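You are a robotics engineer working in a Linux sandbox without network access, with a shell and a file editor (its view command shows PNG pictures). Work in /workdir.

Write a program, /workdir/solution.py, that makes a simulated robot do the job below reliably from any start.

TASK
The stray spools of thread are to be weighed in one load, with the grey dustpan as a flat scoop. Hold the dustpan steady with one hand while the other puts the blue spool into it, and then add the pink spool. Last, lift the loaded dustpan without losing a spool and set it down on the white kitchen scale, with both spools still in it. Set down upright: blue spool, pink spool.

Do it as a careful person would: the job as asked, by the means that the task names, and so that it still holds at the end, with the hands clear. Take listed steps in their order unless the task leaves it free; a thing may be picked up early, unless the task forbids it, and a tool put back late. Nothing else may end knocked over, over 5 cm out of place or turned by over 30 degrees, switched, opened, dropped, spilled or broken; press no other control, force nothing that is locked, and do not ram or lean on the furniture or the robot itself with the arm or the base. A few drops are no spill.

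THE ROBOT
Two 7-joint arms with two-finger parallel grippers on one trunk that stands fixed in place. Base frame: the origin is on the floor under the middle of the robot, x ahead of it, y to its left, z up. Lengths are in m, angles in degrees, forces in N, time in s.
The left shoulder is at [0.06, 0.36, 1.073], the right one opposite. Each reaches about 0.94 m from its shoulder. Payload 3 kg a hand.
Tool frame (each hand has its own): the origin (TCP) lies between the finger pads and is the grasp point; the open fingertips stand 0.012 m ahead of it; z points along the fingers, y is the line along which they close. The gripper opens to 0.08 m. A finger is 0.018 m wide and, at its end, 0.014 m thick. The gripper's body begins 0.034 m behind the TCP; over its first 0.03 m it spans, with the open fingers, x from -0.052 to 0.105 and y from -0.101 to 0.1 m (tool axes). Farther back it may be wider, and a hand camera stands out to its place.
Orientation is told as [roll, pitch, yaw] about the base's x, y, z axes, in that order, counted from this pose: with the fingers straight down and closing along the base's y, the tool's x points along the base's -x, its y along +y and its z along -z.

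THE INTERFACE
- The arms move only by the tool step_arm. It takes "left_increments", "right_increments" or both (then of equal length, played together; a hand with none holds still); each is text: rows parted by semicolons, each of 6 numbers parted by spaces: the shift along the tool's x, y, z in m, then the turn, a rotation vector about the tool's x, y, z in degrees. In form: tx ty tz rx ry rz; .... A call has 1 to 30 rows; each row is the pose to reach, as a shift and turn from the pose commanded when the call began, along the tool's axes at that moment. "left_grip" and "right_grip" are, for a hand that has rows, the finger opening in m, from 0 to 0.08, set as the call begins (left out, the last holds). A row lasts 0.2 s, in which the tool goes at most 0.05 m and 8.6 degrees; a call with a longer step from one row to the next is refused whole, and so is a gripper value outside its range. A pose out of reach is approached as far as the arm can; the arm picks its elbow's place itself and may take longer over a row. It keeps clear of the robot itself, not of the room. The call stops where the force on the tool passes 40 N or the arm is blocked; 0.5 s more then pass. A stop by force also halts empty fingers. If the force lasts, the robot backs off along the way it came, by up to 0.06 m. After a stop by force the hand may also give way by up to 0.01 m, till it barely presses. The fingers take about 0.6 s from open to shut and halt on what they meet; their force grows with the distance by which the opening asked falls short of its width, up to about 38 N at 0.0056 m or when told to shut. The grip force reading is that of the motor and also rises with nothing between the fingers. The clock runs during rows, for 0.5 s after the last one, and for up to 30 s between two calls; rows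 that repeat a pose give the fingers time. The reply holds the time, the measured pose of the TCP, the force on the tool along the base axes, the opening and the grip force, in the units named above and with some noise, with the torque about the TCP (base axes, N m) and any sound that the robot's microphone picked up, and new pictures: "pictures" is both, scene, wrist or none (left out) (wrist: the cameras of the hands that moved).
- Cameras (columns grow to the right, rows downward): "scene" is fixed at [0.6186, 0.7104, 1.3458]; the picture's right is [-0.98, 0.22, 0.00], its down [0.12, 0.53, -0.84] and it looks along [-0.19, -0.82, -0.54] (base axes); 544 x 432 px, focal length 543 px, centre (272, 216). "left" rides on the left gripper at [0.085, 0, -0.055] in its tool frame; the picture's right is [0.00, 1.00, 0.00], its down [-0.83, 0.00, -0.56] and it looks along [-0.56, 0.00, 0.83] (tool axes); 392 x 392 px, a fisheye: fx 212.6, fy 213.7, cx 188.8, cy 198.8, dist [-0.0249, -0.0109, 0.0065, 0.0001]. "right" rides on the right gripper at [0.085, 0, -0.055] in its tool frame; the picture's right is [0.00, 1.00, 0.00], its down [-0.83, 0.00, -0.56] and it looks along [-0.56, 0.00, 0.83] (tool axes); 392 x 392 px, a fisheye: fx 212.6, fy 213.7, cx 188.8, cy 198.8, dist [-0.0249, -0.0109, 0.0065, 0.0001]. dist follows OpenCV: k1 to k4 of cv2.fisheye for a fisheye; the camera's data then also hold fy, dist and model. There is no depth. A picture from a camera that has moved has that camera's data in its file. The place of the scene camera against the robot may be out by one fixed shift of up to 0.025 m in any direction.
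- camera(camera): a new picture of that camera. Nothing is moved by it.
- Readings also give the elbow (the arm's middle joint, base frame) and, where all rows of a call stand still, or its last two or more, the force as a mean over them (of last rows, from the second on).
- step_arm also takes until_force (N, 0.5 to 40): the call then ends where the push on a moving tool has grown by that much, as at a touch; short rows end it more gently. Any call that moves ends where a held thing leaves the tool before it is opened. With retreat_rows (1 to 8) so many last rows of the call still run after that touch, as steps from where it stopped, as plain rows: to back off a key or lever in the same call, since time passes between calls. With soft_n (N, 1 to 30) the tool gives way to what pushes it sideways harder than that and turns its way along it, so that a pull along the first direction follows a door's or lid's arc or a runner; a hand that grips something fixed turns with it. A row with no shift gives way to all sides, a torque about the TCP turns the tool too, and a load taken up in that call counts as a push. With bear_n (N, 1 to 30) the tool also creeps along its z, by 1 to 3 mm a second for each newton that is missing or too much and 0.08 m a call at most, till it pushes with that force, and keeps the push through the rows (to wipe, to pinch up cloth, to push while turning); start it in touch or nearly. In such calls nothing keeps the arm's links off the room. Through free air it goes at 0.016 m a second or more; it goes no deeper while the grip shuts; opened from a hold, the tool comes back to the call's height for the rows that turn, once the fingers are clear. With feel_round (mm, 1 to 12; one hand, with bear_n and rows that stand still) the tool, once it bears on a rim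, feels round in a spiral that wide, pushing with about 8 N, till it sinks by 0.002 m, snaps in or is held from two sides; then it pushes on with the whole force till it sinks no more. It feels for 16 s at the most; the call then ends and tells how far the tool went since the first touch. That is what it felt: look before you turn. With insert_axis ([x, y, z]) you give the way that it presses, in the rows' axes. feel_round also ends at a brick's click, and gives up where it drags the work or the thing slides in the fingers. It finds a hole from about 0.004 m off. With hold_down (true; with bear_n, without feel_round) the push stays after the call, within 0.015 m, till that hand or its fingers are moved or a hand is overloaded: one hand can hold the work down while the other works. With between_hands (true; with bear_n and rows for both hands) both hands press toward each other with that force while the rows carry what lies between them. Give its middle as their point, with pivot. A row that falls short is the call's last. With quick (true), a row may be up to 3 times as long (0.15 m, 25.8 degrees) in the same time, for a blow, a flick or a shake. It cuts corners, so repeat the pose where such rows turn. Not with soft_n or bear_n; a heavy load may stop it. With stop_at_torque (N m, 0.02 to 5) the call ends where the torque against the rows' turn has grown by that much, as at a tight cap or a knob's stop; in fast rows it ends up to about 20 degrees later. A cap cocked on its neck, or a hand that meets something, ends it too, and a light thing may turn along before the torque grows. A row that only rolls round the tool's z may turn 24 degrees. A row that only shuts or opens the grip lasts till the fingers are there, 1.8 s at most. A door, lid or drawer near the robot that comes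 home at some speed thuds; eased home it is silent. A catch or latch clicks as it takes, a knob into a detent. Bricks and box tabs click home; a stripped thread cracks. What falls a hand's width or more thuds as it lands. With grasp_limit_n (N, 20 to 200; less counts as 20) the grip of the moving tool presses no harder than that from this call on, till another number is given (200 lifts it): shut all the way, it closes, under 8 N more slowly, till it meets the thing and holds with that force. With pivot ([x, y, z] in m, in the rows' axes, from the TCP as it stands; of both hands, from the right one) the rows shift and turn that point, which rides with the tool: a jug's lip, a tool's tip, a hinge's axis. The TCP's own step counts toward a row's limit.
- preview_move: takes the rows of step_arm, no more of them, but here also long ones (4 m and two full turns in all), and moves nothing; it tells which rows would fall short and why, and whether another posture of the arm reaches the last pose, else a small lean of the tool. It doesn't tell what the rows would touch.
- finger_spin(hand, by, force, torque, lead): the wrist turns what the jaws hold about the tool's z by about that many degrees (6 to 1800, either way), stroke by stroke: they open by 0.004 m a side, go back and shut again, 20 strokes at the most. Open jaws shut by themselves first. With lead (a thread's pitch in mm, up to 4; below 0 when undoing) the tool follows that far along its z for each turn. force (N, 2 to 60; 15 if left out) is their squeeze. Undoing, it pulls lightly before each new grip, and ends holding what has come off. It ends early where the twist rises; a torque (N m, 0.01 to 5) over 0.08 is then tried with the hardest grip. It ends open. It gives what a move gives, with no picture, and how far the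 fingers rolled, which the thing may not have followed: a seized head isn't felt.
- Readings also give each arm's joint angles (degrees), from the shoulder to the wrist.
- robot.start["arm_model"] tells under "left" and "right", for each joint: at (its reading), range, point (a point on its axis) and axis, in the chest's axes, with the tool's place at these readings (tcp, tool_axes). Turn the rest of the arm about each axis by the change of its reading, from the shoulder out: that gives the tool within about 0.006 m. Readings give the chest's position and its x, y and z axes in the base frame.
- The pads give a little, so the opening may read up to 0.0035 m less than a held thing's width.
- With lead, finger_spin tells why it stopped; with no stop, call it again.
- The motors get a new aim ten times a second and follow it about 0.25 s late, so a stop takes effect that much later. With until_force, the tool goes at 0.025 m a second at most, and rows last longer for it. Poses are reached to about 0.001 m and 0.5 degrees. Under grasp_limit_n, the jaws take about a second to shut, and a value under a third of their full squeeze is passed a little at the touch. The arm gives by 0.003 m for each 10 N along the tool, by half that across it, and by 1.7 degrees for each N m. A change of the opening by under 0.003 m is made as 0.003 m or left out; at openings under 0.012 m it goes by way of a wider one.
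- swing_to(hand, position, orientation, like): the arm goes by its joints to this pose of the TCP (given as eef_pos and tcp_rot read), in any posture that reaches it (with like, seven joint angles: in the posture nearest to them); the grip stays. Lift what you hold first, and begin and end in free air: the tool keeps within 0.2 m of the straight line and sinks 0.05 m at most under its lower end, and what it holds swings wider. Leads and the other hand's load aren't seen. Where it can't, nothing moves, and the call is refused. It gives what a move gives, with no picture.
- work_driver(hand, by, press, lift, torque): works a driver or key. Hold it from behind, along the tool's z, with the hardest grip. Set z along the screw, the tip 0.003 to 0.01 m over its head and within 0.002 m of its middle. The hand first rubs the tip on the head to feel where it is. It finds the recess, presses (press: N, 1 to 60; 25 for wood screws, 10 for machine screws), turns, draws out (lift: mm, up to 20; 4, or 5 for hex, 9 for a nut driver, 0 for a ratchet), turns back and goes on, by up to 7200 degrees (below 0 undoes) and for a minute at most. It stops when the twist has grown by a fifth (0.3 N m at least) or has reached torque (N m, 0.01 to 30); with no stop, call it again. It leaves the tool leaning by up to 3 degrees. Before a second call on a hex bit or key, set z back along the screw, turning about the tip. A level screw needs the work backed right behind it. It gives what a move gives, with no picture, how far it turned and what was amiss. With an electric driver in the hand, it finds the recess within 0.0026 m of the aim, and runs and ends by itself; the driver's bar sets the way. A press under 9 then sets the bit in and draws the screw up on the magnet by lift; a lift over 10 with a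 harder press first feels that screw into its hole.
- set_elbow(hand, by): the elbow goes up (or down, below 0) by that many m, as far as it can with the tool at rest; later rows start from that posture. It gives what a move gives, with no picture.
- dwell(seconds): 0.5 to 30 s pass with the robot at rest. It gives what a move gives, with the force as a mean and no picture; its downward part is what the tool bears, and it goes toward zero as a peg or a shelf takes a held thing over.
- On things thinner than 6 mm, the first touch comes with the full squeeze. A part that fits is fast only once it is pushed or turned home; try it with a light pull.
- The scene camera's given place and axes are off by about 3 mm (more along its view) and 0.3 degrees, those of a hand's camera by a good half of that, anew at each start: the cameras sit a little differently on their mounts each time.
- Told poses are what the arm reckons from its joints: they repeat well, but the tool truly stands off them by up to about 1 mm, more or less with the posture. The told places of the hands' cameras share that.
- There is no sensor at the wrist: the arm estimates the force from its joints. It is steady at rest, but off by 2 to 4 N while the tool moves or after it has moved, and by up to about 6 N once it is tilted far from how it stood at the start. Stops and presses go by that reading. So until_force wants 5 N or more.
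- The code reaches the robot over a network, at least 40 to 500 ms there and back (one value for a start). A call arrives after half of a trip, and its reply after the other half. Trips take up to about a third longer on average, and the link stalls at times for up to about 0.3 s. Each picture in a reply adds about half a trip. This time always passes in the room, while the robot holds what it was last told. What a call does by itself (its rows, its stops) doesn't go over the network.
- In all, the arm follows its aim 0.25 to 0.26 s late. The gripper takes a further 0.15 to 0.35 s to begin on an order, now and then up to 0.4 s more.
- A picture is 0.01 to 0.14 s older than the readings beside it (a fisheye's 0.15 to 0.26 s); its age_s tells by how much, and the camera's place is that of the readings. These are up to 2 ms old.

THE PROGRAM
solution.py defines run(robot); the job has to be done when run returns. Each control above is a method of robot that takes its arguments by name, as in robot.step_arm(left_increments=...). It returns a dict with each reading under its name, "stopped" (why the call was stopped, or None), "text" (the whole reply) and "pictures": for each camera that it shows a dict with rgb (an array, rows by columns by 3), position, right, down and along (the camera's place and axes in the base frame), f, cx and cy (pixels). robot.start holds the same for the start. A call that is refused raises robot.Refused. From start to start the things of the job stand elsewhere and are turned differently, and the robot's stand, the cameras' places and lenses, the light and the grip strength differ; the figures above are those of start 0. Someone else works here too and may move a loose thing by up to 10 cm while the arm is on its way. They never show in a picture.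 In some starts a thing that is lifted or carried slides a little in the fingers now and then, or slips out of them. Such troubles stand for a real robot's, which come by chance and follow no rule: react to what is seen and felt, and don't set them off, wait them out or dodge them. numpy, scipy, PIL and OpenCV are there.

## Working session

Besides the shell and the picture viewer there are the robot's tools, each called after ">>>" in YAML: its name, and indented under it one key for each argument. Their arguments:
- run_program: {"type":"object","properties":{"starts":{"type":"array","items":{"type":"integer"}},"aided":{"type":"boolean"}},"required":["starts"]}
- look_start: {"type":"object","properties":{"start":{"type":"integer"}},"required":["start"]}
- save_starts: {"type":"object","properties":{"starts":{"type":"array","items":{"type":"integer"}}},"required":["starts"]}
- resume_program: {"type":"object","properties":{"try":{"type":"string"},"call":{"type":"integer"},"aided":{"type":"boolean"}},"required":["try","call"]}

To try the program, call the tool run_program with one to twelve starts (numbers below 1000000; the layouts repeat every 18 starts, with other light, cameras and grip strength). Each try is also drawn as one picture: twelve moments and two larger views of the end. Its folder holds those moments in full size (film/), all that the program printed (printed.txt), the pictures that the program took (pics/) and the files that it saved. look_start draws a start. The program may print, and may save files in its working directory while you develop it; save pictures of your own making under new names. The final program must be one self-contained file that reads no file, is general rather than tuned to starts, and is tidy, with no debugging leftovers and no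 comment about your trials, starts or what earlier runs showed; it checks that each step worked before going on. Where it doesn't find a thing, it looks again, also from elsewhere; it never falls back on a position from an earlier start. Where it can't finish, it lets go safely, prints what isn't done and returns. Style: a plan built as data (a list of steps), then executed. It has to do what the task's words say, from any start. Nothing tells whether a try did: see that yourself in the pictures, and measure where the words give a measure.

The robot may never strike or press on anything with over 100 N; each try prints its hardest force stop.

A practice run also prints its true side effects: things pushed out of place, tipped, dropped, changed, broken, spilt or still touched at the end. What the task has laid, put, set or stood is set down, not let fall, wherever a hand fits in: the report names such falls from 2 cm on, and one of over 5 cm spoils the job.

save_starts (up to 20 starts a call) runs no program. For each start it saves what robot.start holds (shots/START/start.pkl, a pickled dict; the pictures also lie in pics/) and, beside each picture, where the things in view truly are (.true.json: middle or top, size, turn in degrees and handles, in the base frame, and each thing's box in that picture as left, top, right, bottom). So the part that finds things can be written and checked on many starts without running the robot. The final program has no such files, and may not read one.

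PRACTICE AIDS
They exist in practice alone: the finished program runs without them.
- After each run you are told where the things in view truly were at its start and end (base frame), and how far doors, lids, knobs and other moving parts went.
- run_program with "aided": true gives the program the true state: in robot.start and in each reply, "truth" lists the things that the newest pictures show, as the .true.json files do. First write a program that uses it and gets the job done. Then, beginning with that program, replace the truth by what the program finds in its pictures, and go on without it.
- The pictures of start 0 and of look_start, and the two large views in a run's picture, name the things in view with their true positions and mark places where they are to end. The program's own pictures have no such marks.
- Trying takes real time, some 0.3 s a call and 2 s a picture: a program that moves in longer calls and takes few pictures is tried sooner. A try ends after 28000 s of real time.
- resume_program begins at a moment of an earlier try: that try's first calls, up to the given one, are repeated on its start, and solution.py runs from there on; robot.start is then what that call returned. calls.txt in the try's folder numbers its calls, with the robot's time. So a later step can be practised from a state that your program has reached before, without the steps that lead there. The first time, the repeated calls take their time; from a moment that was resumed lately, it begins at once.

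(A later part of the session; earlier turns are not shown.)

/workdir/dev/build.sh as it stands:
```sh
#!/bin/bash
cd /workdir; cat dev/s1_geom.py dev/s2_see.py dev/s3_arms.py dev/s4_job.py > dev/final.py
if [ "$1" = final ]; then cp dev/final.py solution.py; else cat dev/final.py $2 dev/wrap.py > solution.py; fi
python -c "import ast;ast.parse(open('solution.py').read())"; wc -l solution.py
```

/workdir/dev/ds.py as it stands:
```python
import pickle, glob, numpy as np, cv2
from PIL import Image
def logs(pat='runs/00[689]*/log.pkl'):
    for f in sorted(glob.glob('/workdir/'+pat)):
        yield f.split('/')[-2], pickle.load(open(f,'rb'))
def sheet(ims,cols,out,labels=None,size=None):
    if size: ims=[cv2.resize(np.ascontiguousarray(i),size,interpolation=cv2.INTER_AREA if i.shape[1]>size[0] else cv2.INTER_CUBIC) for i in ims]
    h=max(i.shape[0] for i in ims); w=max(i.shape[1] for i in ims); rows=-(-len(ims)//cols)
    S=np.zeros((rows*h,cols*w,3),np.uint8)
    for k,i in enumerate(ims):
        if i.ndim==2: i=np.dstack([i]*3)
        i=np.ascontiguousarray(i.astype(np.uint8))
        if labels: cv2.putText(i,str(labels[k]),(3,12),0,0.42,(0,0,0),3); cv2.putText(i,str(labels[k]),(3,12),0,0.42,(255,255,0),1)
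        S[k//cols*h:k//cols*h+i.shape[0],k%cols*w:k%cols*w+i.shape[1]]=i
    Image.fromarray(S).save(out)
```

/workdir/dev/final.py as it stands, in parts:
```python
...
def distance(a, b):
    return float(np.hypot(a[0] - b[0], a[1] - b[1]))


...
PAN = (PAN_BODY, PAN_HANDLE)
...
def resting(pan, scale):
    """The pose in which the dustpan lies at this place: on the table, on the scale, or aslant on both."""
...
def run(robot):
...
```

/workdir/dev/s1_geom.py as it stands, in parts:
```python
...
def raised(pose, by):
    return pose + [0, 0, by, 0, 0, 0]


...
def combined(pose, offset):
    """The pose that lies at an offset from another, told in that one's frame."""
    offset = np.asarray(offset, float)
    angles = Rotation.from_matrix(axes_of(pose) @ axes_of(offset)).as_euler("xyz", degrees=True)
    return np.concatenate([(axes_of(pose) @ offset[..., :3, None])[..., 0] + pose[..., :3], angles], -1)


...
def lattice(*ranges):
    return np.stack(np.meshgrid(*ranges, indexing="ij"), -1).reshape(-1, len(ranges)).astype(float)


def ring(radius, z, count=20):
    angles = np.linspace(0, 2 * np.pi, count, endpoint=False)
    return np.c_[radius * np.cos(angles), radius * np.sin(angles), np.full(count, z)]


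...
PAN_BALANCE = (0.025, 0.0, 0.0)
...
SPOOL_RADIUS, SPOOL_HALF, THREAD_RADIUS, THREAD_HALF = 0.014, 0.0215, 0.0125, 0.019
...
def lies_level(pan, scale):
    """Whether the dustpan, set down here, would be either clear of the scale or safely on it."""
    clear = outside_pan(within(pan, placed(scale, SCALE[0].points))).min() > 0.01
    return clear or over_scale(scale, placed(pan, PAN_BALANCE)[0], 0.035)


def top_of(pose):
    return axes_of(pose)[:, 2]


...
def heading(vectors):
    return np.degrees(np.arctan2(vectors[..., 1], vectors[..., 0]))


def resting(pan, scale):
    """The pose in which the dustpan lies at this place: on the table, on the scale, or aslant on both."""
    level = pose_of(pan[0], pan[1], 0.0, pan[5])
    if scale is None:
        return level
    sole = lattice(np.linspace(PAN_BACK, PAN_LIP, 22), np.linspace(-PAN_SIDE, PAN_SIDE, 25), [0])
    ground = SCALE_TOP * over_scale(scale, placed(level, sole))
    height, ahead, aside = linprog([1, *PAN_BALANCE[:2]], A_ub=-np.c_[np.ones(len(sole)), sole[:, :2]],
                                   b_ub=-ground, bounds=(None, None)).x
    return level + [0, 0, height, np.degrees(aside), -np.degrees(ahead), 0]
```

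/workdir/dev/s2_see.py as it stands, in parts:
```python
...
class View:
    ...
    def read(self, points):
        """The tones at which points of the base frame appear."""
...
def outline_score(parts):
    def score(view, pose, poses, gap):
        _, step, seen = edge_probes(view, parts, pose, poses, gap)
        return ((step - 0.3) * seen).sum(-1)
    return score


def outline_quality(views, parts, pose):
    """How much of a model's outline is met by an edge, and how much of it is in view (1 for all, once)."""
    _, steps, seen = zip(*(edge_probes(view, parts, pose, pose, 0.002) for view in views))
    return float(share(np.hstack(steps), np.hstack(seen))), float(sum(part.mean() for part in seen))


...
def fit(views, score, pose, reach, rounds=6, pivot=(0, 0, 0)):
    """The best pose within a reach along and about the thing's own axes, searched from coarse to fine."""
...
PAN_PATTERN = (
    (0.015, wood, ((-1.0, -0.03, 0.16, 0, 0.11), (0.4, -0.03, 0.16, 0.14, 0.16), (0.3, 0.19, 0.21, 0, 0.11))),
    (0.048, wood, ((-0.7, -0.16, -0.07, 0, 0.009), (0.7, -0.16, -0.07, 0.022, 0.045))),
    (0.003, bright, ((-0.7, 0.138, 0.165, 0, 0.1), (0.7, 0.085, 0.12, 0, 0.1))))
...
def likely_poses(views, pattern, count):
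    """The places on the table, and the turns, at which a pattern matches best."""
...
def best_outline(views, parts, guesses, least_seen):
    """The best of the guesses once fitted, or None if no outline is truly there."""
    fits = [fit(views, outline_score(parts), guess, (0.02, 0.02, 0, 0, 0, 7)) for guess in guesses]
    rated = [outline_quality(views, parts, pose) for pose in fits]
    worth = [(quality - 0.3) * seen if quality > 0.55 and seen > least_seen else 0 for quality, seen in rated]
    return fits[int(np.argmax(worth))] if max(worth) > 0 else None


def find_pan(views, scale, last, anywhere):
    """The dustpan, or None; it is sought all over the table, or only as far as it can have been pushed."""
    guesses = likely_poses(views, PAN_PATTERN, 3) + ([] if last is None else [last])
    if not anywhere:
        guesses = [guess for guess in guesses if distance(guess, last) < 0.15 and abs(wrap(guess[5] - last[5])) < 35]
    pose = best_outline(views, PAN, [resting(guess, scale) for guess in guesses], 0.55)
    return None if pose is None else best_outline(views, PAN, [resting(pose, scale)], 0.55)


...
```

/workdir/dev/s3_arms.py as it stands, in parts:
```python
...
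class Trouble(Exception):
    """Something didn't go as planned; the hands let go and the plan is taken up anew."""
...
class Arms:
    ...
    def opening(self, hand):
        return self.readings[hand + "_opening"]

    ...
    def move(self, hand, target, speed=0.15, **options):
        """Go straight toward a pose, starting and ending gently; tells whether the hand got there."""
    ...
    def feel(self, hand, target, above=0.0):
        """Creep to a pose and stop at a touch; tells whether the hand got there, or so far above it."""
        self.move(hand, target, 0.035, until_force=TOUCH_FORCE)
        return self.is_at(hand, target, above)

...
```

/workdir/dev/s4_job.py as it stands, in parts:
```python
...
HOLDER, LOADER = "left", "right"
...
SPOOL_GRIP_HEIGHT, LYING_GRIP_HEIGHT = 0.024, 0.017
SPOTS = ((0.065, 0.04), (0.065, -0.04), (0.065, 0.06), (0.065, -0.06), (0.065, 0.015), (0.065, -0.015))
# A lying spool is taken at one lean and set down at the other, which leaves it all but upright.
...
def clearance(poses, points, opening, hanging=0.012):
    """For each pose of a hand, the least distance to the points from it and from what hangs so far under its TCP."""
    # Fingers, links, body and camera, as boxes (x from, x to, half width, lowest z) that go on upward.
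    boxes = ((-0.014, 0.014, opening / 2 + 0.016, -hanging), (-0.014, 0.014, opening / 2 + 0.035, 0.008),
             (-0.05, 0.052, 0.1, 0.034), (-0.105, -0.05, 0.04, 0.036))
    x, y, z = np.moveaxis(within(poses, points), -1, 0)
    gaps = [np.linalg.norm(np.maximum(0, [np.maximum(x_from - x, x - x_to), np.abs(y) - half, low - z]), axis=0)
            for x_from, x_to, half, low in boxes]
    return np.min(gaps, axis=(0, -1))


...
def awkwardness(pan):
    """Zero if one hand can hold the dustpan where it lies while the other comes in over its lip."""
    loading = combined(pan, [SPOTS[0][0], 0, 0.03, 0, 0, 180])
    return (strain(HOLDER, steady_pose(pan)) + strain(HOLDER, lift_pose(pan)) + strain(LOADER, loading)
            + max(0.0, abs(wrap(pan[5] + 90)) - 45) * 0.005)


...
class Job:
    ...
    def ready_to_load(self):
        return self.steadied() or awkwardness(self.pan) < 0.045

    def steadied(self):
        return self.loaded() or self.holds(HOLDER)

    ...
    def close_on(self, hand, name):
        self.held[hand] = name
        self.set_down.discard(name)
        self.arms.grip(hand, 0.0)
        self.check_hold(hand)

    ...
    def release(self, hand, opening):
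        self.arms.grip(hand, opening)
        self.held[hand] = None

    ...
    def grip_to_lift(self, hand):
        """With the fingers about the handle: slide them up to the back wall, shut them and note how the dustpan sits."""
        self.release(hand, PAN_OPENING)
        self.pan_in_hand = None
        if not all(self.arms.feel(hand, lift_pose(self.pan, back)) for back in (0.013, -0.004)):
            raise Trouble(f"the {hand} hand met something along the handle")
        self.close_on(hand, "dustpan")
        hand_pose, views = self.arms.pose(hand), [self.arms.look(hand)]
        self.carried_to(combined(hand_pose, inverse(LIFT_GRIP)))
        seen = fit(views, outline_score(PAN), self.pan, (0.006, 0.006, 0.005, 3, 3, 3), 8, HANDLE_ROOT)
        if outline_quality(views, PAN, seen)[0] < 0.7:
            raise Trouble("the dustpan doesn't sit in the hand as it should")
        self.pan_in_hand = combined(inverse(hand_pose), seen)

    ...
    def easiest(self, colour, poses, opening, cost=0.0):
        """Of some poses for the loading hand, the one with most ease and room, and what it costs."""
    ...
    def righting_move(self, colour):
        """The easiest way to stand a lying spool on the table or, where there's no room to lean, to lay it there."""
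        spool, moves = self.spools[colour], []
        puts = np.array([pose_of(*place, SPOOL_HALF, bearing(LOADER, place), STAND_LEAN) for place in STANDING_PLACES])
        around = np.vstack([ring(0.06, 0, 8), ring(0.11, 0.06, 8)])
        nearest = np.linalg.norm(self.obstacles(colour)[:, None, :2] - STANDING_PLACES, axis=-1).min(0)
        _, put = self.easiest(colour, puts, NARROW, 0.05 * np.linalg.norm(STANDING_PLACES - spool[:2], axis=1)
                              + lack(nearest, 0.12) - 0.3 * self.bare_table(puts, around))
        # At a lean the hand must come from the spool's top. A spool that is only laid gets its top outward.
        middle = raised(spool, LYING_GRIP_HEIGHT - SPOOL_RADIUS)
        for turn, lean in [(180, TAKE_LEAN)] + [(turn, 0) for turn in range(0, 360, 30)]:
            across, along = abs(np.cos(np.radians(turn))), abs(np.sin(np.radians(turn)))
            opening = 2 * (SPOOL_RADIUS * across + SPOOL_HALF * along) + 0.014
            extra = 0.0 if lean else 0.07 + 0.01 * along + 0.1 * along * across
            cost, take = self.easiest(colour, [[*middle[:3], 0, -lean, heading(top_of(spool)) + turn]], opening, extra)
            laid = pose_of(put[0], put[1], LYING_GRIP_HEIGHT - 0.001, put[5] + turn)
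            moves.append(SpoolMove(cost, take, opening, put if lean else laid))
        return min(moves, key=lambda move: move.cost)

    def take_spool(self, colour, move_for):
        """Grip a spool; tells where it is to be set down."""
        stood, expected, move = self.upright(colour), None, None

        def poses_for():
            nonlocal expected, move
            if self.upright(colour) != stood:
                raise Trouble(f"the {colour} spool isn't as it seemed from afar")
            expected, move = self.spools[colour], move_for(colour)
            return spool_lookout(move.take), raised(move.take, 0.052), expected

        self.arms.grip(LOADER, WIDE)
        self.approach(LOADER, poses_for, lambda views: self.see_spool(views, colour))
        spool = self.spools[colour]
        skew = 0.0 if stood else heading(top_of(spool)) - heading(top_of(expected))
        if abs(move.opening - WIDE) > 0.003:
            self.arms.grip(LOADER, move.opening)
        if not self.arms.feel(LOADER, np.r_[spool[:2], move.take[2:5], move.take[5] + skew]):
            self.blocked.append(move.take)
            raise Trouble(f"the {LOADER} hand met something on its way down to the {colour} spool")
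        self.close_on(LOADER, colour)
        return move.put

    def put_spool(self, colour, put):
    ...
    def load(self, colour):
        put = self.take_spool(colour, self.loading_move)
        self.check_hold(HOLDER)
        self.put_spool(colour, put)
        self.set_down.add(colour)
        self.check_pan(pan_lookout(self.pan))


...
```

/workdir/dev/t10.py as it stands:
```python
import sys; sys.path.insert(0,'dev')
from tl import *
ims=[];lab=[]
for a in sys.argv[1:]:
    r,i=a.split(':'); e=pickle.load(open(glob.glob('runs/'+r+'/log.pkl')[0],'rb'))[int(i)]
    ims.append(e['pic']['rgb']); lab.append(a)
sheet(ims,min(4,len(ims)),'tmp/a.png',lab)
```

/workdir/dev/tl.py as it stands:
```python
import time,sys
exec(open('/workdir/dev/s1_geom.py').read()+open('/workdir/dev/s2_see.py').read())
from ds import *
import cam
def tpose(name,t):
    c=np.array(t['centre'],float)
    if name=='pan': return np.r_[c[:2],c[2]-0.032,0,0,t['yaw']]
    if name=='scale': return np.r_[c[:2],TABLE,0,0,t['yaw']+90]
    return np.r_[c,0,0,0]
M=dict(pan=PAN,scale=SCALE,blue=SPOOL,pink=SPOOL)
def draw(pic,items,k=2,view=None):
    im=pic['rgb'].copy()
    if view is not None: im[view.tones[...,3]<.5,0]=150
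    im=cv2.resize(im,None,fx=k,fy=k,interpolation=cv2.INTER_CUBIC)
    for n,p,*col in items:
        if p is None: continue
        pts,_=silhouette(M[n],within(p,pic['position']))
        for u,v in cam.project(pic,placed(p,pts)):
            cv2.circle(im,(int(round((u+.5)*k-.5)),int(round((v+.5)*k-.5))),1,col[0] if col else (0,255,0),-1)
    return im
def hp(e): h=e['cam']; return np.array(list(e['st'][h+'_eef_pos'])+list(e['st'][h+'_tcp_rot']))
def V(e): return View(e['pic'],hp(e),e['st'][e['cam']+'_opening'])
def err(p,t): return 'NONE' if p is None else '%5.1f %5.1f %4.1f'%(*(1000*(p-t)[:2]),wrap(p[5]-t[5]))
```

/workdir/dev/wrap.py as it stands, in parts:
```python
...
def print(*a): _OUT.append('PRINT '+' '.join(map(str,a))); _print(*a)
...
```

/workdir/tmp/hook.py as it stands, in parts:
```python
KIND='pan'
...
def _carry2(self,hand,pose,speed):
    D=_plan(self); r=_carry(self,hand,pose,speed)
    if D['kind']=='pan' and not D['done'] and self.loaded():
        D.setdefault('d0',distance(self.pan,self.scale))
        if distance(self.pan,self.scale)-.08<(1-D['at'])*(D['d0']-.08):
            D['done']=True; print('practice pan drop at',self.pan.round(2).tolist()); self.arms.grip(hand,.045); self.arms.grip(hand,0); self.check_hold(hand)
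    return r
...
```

```bash
cd /workdir; grep -n -E "SEE pan|PRINT|STOP|_GOAL|SAG" runs/022_start14/trace.txt | grep -v "SEE pan None" | cut -c1-210 | head -60
```

```text
5:   SEE pan [0.429, 0.259, 0.74, 0.0, 0.0, -90.313] q [0.86 1.59] err -0.5 0.6 yaw -0.3 tilt 0
11:   SEE pan [0.43, 0.259, 0.74, 0.0, 0.0, -90.219] q [0.86 1.89] err -0.1 0.7 yaw -0.2 tilt 0
18:   SEE pan [0.43, 0.26, 0.74, 0.0, 0.0, -90.245] q [0.84 0.95] err -0.1 2.1 yaw -0.2 tilt 0
21:   SEE pan [0.429, 0.261, 0.74, 0.0, 0.0, -90.552] q [0.85 0.73] err -1.3 2.6 yaw -0.6 tilt 0
24:   SEE pan [0.426, 0.261, 0.74, 0.0, 0.0, -91.396] q [0.8  0.73] err -3.6 3.0 yaw -1.4 tilt 0
25:14 t=27.1 hold_pan/straddle_handle/feel/move l [0.4298, 0.4011, 0.8079] [0.0, -15.0, -90.9] op 0.0500 F [0.2, -1.0, 1.2] q [12, 9, -17, 155, 47, 25, -140] STOP stopped in row 12 (left hand): the force on the
26:PRINT Trouble: the left hand met something on its way down to the handle.
36:   SEE pan [0.399, 0.348, 0.74, 0.0, 0.0, -90.698] q [0.89 1.32] err 1.1 -0.6 yaw 0.3 tilt 0
42:   SEE pan [0.399, 0.349, 0.74, 0.0, 0.0, -90.7] q [0.87 1.56] err 1.3 -0.1 yaw 0.3 tilt 0
49:   SEE pan [0.397, 0.352, 0.74, 0.0, 0.0, -90.922] q [0.82 0.95] err -0.7 3.0 yaw 0.1 tilt 0
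52:   SEE pan [0.396, 0.352, 0.74, 0.0, 0.0, -91.217] q [0.81 0.73] err -2.1 3.4 yaw -0.2 tilt 0
55:   SEE pan [0.396, 0.353, 0.74, 0.0, 0.0, -91.287] q [0.82 0.73] err -2.0 3.8 yaw -0.3 tilt 0
60:   SEE pan [0.398, 0.348, 0.74, 0.0, 0.0, -91.003] q [0.74 0.88] err 1.0 -1.5 yaw -0.0 tilt 0
82:   SEE pan [0.398, 0.348, 0.74, 0.0, 0.0, -91.044] q [0.75 0.89] err 1.4 -0.6 yaw -0.0 tilt 0
106:   SEE pan [0.399, 0.347, 0.74, 0.0, 0.0, -91.0] q [0.76 0.89] err 2.4 -1.6 yaw -0.0 tilt 0
118:   SCALE_GOAL [0.6869, -0.1957, 0.758, 0.0, 0.0, -5.0] 
121:   SAG 0.0006 ([0.399, 0.343, 0.815], 1)
124:   SAG 0.0026 ([0.411, 0.321, 0.815], 1)
127:   SAG 0.0045 ([0.423, 0.298, 0.815], 0)
130:   SAG 0.0004 ([0.436, 0.276, 0.815], 0)
133:   SAG 0.0005 ([0.448, 0.253, 0.815], 0)
136:   SAG 0.0021 ([0.459, 0.231, 0.815], 0)
139:   SAG 0.0017 ([0.471, 0.207, 0.814], 0)
142:   SAG 0.002 ([0.484, 0.186, 0.815], 0)
145:   SAG 0.0018 ([0.495, 0.164, 0.815], 0)
148:   SAG 0.003 ([0.508, 0.141, 0.815], 0)
151:   SAG 0.0037 ([0.519, 0.118, 0.814], 0)
154:   SAG 0.0015 ([0.531, 0.097, 0.815], 0)
157:   SAG 0.0036 ([0.544, 0.073, 0.815], 0)
160:   SAG 0.0041 ([0.555, 0.05, 0.815], 0)
163:   SAG 0.0006 ([0.567, 0.029, 0.815], 0)
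165:PRINT practice pan drop at [0.58, 0.01, 0.78, 0.2, 0.1, -36.89]
168:PRINT Trouble: the left hand is empty but should hold the dustpan.
236:PRINT Trouble: not found: dustpan.
303:PRINT Trouble: not found: dustpan.
370:PRINT Trouble: not found: dustpan.
437:PRINT Trouble: not found: dustpan.
452:   SEE pan [0.583, 0.005, 0.749, -3.313, -2.47, -36.808] q [0.78 2.71] err 0.8 -1.9 yaw 0.2 tilt 4
463:   SEE pan [0.584, 0.007, 0.746, 0.054, -7.858, -37.74] q [0.73 0.9 ] err 1.9 -0.2 yaw -0.7 tilt 4
466:   SEE pan [0.583, 0.005, 0.749, -3.274, -2.487, -37.191] q [0.85 0.78] err 0.5 -1.6 yaw -0.2 tilt 4
469:   SEE pan [0.586, 0.004, 0.746, -0.019, -7.858, -36.918] q [0.59 0.79] err 4.1 -2.5 yaw 0.1 tilt 4
476:PRINT Trouble: the dustpan doesn't sit in the hand as it should.
487:   SEE pan [0.584, 0.0, 0.747, 0.135, -7.857, -36.703] q [0.63 1.84] err 4.6 -4.8 yaw -0.7 tilt 5
509:265 t=770.1 stand_up/put_spool/feel/move r [0.3598, -0.1503, 0.7958] [0.2, 52.0, 35.3] op 0.0249 F [2.6, -3.1, 0.3] q [37, 31, -2, 123, 1, 78, -1] STOP stopped in row 9 (right hand): the force on the tool c
510:PRINT Trouble: the blue spool came down on something.
511:266 t=771.2 let_go/feel/move r [0.3601, -0.1501, 0.7957] [0.2, 52.1, 35.4] op 0.0249 F [1.8, -2.8, 0.5] q [36, 31, -2, 123, 1, 78, -1] STOP stopped in row 3 (right hand): the force on the tool changed by as
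522:   SEE pan [0.303, -0.21, 0.74, 0.0, 0.0, -67.974] q [0.81 1.1 ] err -1.4 0.4 yaw 0.0 tilt 0
553:294 t=816.4 stand_up/take_spool/feel/move r [0.3848, -0.1621, 0.8027] [0.1, -25.0, 29.2] op 0.0418 F [-1.6, 1.4, 2.4] q [35, 19, -3, 168, 1, -32, 3] STOP stopped in row 5 (right hand): the force on the tool
554:PRINT Trouble: the right hand met something on its way down to the blue spool.
564:   SEE pan [0.303, -0.208, 0.74, 0.0, 0.0, -68.019] q [0.8 1.1] err -1.5 1.7 yaw -0.0 tilt 0
610:PRINT Trouble: the blue spool isn't as it seemed from afar.
620:   SEE pan [0.302, -0.209, 0.74, 0.0, 0.0, -68.021] q [0.8 1.1] err -1.7 1.3 yaw -0.0 tilt 0
682:PRINT Trouble: the right hand lost sight of what it was going for.
692:   SEE pan [0.302, -0.208, 0.74, 0.0, 0.0, -67.88] q [0.81 1.1 ] err -1.9 1.6 yaw 0.1 tilt 0
726:403 t=1029.2 stand_up/take_spool/feel/move r [0.3835, -0.1655, 0.8003] [0.0, 0.0, -163.0] op 0.0419 F [-1.6, 0.9, 1.7] q [30, 10, 1, 159, -1, 11, -165] STOP stopped in row 6 (right hand): the force on the t
727:PRINT Trouble: the right hand met something on its way down to the blue spool.
733:PRINT Not done: stand the blue spool up if it has fallen; stand the pink spool up if it has fallen; hold the dustpan steady; stand the blue spool in the dustpan; stand the pink spool in the dustpan; set the
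```

```bash
cd /workdir; python dev/t10.py 022_start11:33 022_start11:34 022_start11:35 022_start11:39; sed -n '487,511p' runs/022_start14/trace.txt | grep -v LOOK | cut -c1-190
```

```text
   SEE pan [0.584, 0.0, 0.747, 0.135, -7.857, -36.703] q [0.63 1.84] err 4.6 -4.8 yaw -0.7 tilt 5
   SEE scale [0.694, -0.223, 0.74, 0.0, 0.0, -0.101] q [0.83 1.93] err -1.3 -2.9 yaw -0.1 tilt 0
   SEE blue [0.597, 0.072, 0.761, 0.0, -89.9, 41.823] q 0.39 LYING err -1.3 -4.8 tilt 88
   SEE pink [0.545, -0.014, 0.763, 0.0, -89.9, 11.496] q 0.40 LYING err -3.5 -2.8 tilt 92
252 t=739.8 stand_up/take_spool/grip r [0.4201, -0.1801, 1.0802] [0.2, 0.2, 0.2] op 0.0555 F [-0.1, 1.7, 0.3] q [26, -26, 1, 144, 1, 62, 26]  
   RIGHTING_MOVE [0.24, 0.597, 0.072, 0.764, 0.0, -25.0, 41.823, 0.042, 0.36, -0.15, 0.762, 0.0, 52.0, 34.992] 
253 t=741.6 stand_up/take_spool/approach/look_from/travel l [0.4199, 0.4802, 1.0395] [-0.1, 0.1, 0.0] op 0.0560 F [-0.2, -1.2, 1.9] q [-18, -28, -1, 151, 0, 56, -18]  
254 t=743.8 stand_up/take_spool/approach/look_from/travel r [0.552, 0.0322, 0.8998] [-0.1, -12.4, 41.7] op 0.0555 F [0.1, 1.5, -0.1] q [37, 22, 2, 120, 0, 26, -3]  
   SEE blue [0.598, 0.073, 0.761, 0.0, -89.9, 54.398] q 0.44 LYING err -0.4 -3.7 tilt 88
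   RIGHTING_MOVE [0.24, 0.598, 0.073, 0.764, 0.0, -25.0, 54.398, 0.042, 0.36, -0.15, 0.762, 0.0, 52.0, 34.992] 
256 t=746.5 stand_up/take_spool/approach/reach/move r [0.5978, 0.0738, 0.8171] [0.0, -25.2, 54.6] op 0.0555 F [0.4, 1.4, 1.3] q [26, 41, 13, 111, 2, 6, -22]  
   SEE blue [0.599, 0.076, 0.761, 0.0, -89.9, 53.877] q 0.40 LYING err 0.6 -0.7 tilt 88
258 t=748.4 stand_up/take_spool/approach/wait r [0.5977, 0.0738, 0.8171] [0.0, -25.2, 54.6] op 0.0555 F [0.5, 1.4, 1.3] q [26, 41, 13, 111, 2, 6, -22]  
   SEE blue [0.598, 0.076, 0.761, 0.0, -89.9, 53.104] q 0.39 LYING err 0.5 -0.7 tilt 88
260 t=750.4 stand_up/take_spool/grip r [0.5977, 0.0738, 0.8171] [0.0, -25.2, 54.6] op 0.0416 F [0.5, 1.4, 1.3] q [26, 41, 13, 111, 2, 6, -22]  
261 t=753.7 stand_up/take_spool/feel/move r [0.5986, 0.0766, 0.7657] [-0.1, -25.0, 53.1] op 0.0416 F [0.7, 0.6, 4.2] q [29, 48, 10, 107, 1, 2, -20]  
262 t=759.3 stand_up/take_spool/close_on/grip r [0.5988, 0.0762, 0.766] [-0.7, -23.8, 53.2] op 0.0260 F [-0.3, 1.0, 4.7] q [30, 47, 9, 107, 1, 3, -20]  
263 t=761.9 stand_up/put_spool/reach/move r [0.5982, 0.075, 0.8279] [0.6, -25.2, 52.8] op 0.0249 F [-0.1, 2.1, -2.4] q [26, 39, 13, 111, 2, 7, -20]  
264 t=767.5 stand_up/put_spool/reach/move r [0.3597, -0.1506, 0.8281] [-0.5, 51.8, 34.8] op 0.0249 F [2.1, -1.8, -2.7] q [37, 26, -2, 124, 0, 81, 0]  
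265 t=770.1 stand_up/put_spool/feel/move r [0.3598, -0.1503, 0.7958] [0.2, 52.0, 35.3] op 0.0249 F [2.6, -3.1, 0.3] q [37, 31, -2, 123, 1, 78, -1] STOP stopped in row 9 (right hand): the for
PRINT Trouble: the blue spool came down on something.
266 t=771.2 let_go/feel/move r [0.3601, -0.1501, 0.7957] [0.2, 52.1, 35.4] op 0.0249 F [1.8, -2.8, 0.5] q [36, 31, -2, 123, 1, 78, -1] STOP stopped in row 3 (right hand): the force on the to
```

View /workdir/tmp/a.png

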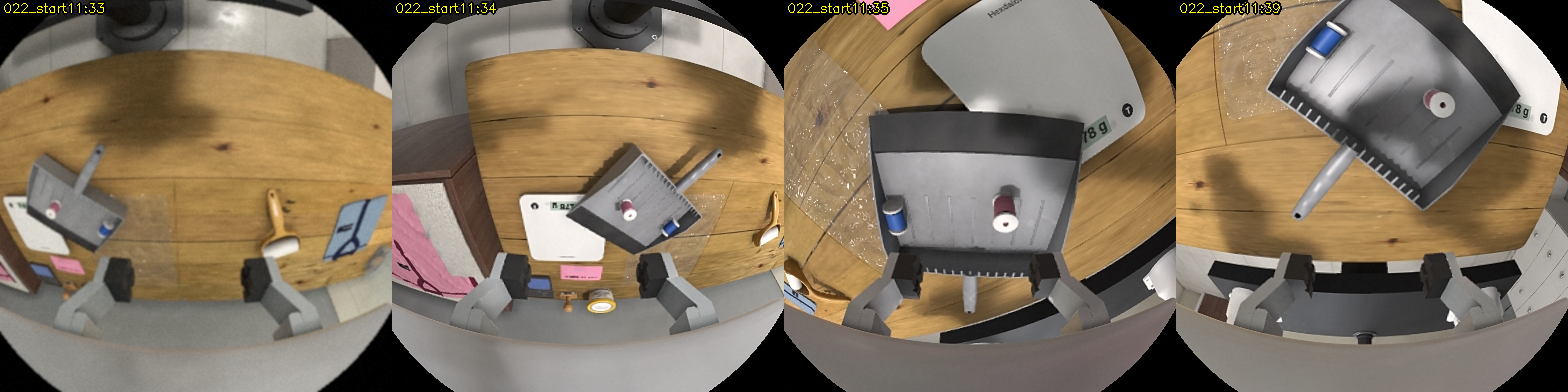

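```bash
cd /workdir; cat > dev/t19.py <<'EOF'
import sys; sys.path.insert(0,'dev')
from tl import *
np.set_printoptions(precision=3,suppress=True,linewidth=200)
for r,ids in (('022_start11',[33,34]),('022_start11',[35]),('022_start11',[39])):
    L=pickle.load(open('runs/'+r+'/log.pkl','rb')); K=L[ids[-1]]['known']; print(K['pan'])
    vs=[V(L[i]) for i in ids]; sc=tpose('scale',K['scale']); pan=tpose('pan',K['pan'])
    g=resting(pan,sc); print('rest',g,outline_quality(vs,PAN,g))
    for gg in likely_poses(vs,PAN_PATTERN,3): print('  likely',gg,resting(gg,sc))
    for tilt in ((0,0),(-3,-3),(-5,0),(0,-6)):
        p=fit(vs,outline_score(PAN),np.r_[g[:2],.75,tilt,g[5]],(.01,.01,.008,3,3,3),8); print('  free',p,outline_quality(vs,PAN,p))
EOF
python dev/t19.py
```

```text
{'name': 'dustpan', 'centre': [0.581, -0.012, 0.782], 'size': [0.343, 0.245, 0.064], 'yaw': -40.0, 'tilt': 4, 'foot_top_z': [0.735, 0.829], 'handles': [[0.49, 0.065, 0.793]]}
rest [  0.581  -0.012   0.746   0.     -8.513 -40.   ] (0.425149142742157, 1.8540875911712646)
  likely [  0.596  -0.015   0.74    0.     -0.    -37.5  ] [  0.596  -0.015   0.75   -3.567  -2.783 -37.5  ]
  likely [  0.617   0.02    0.74    0.     -0.    -15.   ] [  0.617   0.02    0.749  -3.738  -0.937 -15.   ]
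  likely [ 0.61  -0.092  0.74   0.    -0.    75.   ] [ 0.61  -0.092  0.756 -1.208  4.442 75.   ]
  free [  0.578  -0.015   0.75   -4.061  -2.594 -39.838] (0.8879877924919128, 1.9063471555709839)
  free [  0.578  -0.016   0.75   -4.407  -2.773 -39.775] (0.8896992802619934, 1.9063471555709839)
  free [  0.578  -0.016   0.75   -4.4    -2.765 -39.773] (0.8898663520812988, 1.9063471555709839)
  free [  0.58   -0.013   0.75   -0.961  -2.271 -39.678] (0.8502626419067383, 1.858609676361084)
{'name': 'dustpan', 'centre': [0.581, -0.012, 0.782], 'size': [0.343, 0.245, 0.064], 'yaw': -40.0, 'tilt': 4, 'foot_top_z': [0.735, 0.829], 'handles': [[0.49, 0.065, 0.793]]}
rest [  0.581  -0.012   0.746   0.     -8.513 -40.   ] (0.6108306050300598, 0.8630136847496033)
  likely [  0.575  -0.015   0.74    0.     -0.    -45.   ] [  0.575  -0.015   0.746   0.     -7.858 -45.   ]
  likely [  0.603   0.02    0.74    0.     -0.    -22.5  ] [  0.603   0.02    0.748  -3.395  -1.703 -22.5  ]
  likely [  0.652  -0.071   0.74    0.     -0.    142.5  ] [  0.652  -0.071   0.754   3.312   2.492 142.5  ]
  free [  0.583  -0.016   0.748  -1.22   -2.686 -40.879] (0.9284259676933289, 0.8767123222351074)
  free [  0.583  -0.016   0.748  -3.251  -2.681 -40.061] (0.942167341709137, 0.8767123222351074)
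  free [  0.583  -0.016   0.749  -5.384  -2.716 -39.089] (0.9421824216842651, 0.8767123222351074)
  free [  0.583  -0.016   0.748  -1.737  -2.709 -40.671] (0.9337661862373352, 0.8767123222351074)
{'name': 'dustpan', 'centre': [0.581, -0.012, 0.782], 'size': [0.343, 0.245, 0.064], 'yaw': -40.0, 'tilt': 4, 'foot_top_z': [0.735, 0.829], 'handles': [[0.49, 0.065, 0.793]]}
rest [  0.581  -0.012   0.746   0.     -8.513 -40.   ] (0.7494069933891296, 0.9109588861465454)
  likely [  0.575  -0.022   0.74    0.     -0.    -45.   ] [  0.575  -0.022   0.746   0.     -8.513 -45.   ]
  likely [  0.596   0.02    0.74    0.     -0.    -22.5  ] [  0.596   0.02    0.748  -3.395  -1.703 -22.5  ]
  likely [  0.603  -0.155   0.74    0.     -0.    -30.   ] [  0.603  -0.155   0.758   0.      0.    -30.   ]
  free [  0.582  -0.015   0.749  -3.636  -2.516 -39.835] (0.9333133101463318, 0.9103448390960693)
  free [  0.582  -0.015   0.749  -3.777  -2.549 -39.763] (0.9337172508239746, 0.9103448390960693)
  free [  0.582  -0.015   0.749  -4.29   -2.519 -39.562] (0.9343228340148926, 0.9103448390960693)
  free [  0.582  -0.013   0.751  -2.387  -3.883 -39.586] (0.9200243353843689, 0.9103448390960693)
```

```bash
cd /workdir; cat > dev/edit.py <<'EOF'
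def sub(path, *pairs):
    s=open(path).read()
    for a,b in pairs:
        assert s.count(a)==1,(path,a,s.count(a))
        s=s.replace(a,b)
    open(path,'w').write(s)
EOF
python - <<'EOF'
import sys; sys.path.insert(0,'dev')
from edit import sub
sub('dev/s1_geom.py',
('def resting(pan, scale):','def resting(pan, scale, balance=PAN_BALANCE):'),
('linprog([1, *PAN_BALANCE[:2]],','linprog([1, *balance[:2]],'),
('''    return level + [0, 0, height, np.degrees(aside), -np.degrees(ahead), 0]
''','''    return level + [0, 0, height, np.degrees(aside), -np.degrees(ahead), 0]


def ways_to_rest(pan, scale):
    """Across an edge of the scale, the dustpan may have tipped either way."""
    return list(np.unique(np.round([resting(pan, scale, point) for point in ring(0.03, 0, 4) + PAN_BALANCE], 4), axis=0))
'''))
sub('dev/s2_see.py',
('''    pose = best_outline(views, PAN, [resting(guess, scale) for guess in guesses], 0.55)
    return None if pose is None else best_outline(views, PAN, [resting(pose, scale)], 0.55)
''','''    pose = best_outline(views, PAN, [way for guess in guesses for way in ways_to_rest(guess, scale)], 0.55)
    return None if pose is None else best_outline(views, PAN, ways_to_rest(pose, scale), 0.55)
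'''))
sub('dev/s4_job.py',
('''    boxes = ((-0.014, 0.014, opening / 2 + 0.016, -hanging), (-0.014, 0.014, opening / 2 + 0.035, 0.008),
''','''    boxes = ((-0.014, 0.014, opening / 2 + 0.016, -hanging), (-0.014, 0.014, opening / 2 + 0.032, 0.008),
'''),
('''    gaps = [np.linalg.norm(np.maximum(0, [np.maximum(x_from - x, x - x_to), np.abs(y) - half, low - z]), axis=0)
            for x_from, x_to, half, low in boxes]
    return np.min(gaps, axis=(0, -1))
''','''    gaps = np.array([[np.maximum(x_from - x, x - x_to), np.abs(y) - half, low - z] for x_from, x_to, half, low in boxes])
    return np.min(np.linalg.norm(np.maximum(0, gaps), axis=1) + np.minimum(0, gaps.max(1)), axis=(0, -1))
'''),
('''        return self.steadied() or awkwardness(self.pan) < 0.045
''','''        return self.steadied() or awkwardness(self.pan) < 0.045 and lies_level(self.pan, self.scale)
'''),
('''        middle = raised(spool, LYING_GRIP_HEIGHT - SPOOL_RADIUS)
''','''        middle = raised(spool, LYING_GRIP_HEIGHT - SPOOL_RADIUS)
        shifts = lattice([0, -0.005, 0.005], [0, -0.003, 0.003], [0], [0], [0], [0])
'''),
('''            cost, take = self.easiest(colour, [[*middle[:3], 0, -lean, heading(top_of(spool)) + turn]], opening, extra)
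''','''            takes = combined(np.r_[middle[:3], 0, -lean, heading(top_of(spool)) + turn], shifts[:1] if lean else shifts)
            cost, take = self.easiest(colour, takes, opening, extra + np.linalg.norm(takes[:, :3] - middle[:3], axis=1))
'''),
('''        if not self.arms.feel(LOADER, np.r_[spool[:2], move.take[2:5], move.take[5] + skew]):
            self.blocked.append(move.take)
            raise Trouble(f"the {LOADER} hand met something on its way down to the {colour} spool")
        self.close_on(LOADER, colour)
        return move.put
''','''        if self.arms.feel(LOADER, move.take + np.r_[(spool - expected)[:2], 0, 0, 0, skew]):
            self.close_on(LOADER, colour)
            if not SPOOL_GRIP_GAP[0] < self.arms.opening(LOADER) < SPOOL_GRIP_GAP[1]:
                return move.put
            self.release(LOADER, move.opening)
        self.blocked.append(move.take)
        raise Trouble(f"something is in the way of gripping the {colour} spool")
'''),
('''SPOTS = (''','''# A spool alone is thinner than this across its winding and longer than this from end to end.
SPOOL_GRIP_GAP = (0.022, 0.036)
SPOTS = ('''),
('''        """With the fingers about the handle: slide them up to the back wall, shut them and note how the dustpan sits."""''',
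 '''        """Slide the open fingers along the handle to the back wall, shut them and note how the dustpan sits."""'''))
EOF
cat > dev/t20.py <<'EOF'
import sys; sys.path.insert(0,'dev')
from tl import *
np.set_printoptions(precision=3,suppress=True,linewidth=200)
for r in ('022_start11','022_start14'):
    L=pickle.load(open('runs/'+r+'/log.pkl','rb')); 
    i0=max(i for i,e in enumerate(L) if 'sag' in e['tag'])+1
    for ids in ([i0,i0+1],[i0+2],[i0+6]):
        K=L[ids[-1]]['known']; vs=[V(L[i]) for i in ids]; sc=tpose('scale',K['scale']); t=time.time()
        p=find_pan(vs,sc,None,True); print(r,ids,K['pan']['centre'],K['pan']['tilt'],p,p is not None and outline_quality(vs,PAN,p),'%.1fs'%(time.time()-t))
L=pickle.load(open('runs/022_start14/log.pkl','rb'))
for i,e in enumerate(L):
    if i>i0 and 'straddle' in e['tag']:
        K=e['known']; vs=[V(e)]; sc=tpose('scale',K['scale']); p=find_pan(vs,sc,tpose('pan',K['pan']),False); print(i,K['pan']['centre'],p,outline_quality(vs,PAN,p))
EOF
python dev/t20.py; grep -h "take_spool/close_on/grip" runs/0{16,17,20,21,22}*/trace.txt | grep -o "op [0-9.]*" | sort | uniq -c | awk '{printf "%s:%s ",$3,$1}'
```

```text
022_start11 [33, 34] [0.581, -0.012, 0.782] 4 [  0.579  -0.015   0.75   -3.561  -2.858 -39.755] (0.8875759840011597, 1.8922626972198486) 1.0s
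022_start11 [35] [0.581, -0.012, 0.782] 4 [  0.584  -0.017   0.75   -3.536  -2.949 -39.841] (0.9210512042045593, 0.8767123222351074) 0.7s
022_start11 [39] [0.581, -0.012, 0.782] 4 [  0.582  -0.015   0.749  -3.175  -3.201 -39.791] (0.9274043440818787, 0.9103448390960693) 0.6s
022_start14 [38, 39] [0.582, 0.007, 0.781] 4 [  0.58    0.004   0.749  -3.342  -2.51  -37.274] (0.8270930051803589, 1.8511066436767578) 0.9s
022_start14 [40] [0.582, 0.007, 0.781] 4 [  0.585   0.005   0.749  -3.315  -2.489 -37.048] (0.8285946846008301, 0.8767123222351074) 0.6s
022_start14 [44] [0.582, 0.007, 0.781] 4 [  0.582   0.006   0.748  -2.912  -2.917 -37.412] (0.8808894753456116, 0.9041095972061157) 0.6s
86 [0.582, 0.007, 0.781] [  0.581   0.006   0.749  -3.314  -2.49  -37.274] (0.8801700472831726, 0.9276315569877625)
87 [0.582, 0.007, 0.781] [  0.583   0.005   0.749  -3.317  -2.486 -37.158] (0.8333308100700378, 0.779411792755127)
88 [0.582, 0.007, 0.781] [  0.583   0.006   0.749  -3.325  -2.475 -37.04 ] (0.8274084329605103, 0.779411792755127)
0.0155:1 0.0156:1 0.0157:2 0.0158:2 0.0160:1 0.0165:4 0.0166:16 0.0167:22 0.0168:16 0.0169:2 0.0260:1 0.0430:2 
```

```bash
cd /workdir; python - <<'EOF'
s=open('dev/drop2.py').read()
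s=s.replace("if distance(self.pan,self.scale)-.08<(1-D['at'])*(D['d0']-.08):","if distance(self.pan,self.scale)<.1+.17*D['at']:")
open('dev/drop3.py','w').write(s)
EOF
(echo; echo "KIND='pan'"; cat dev/drop3.py) > tmp/hook.py; dev/build.sh dev tmp/hook.py; awk 'length>120' dev/final.py
```

```text
1285 solution.py
    return list(np.unique(np.round([resting(pan, scale, point) for point in ring(0.03, 0, 4) + PAN_BALANCE], 4), axis=0))
    gaps = np.array([[np.maximum(x_from - x, x - x_to), np.abs(y) - half, low - z] for x_from, x_to, half, low in boxes])
```

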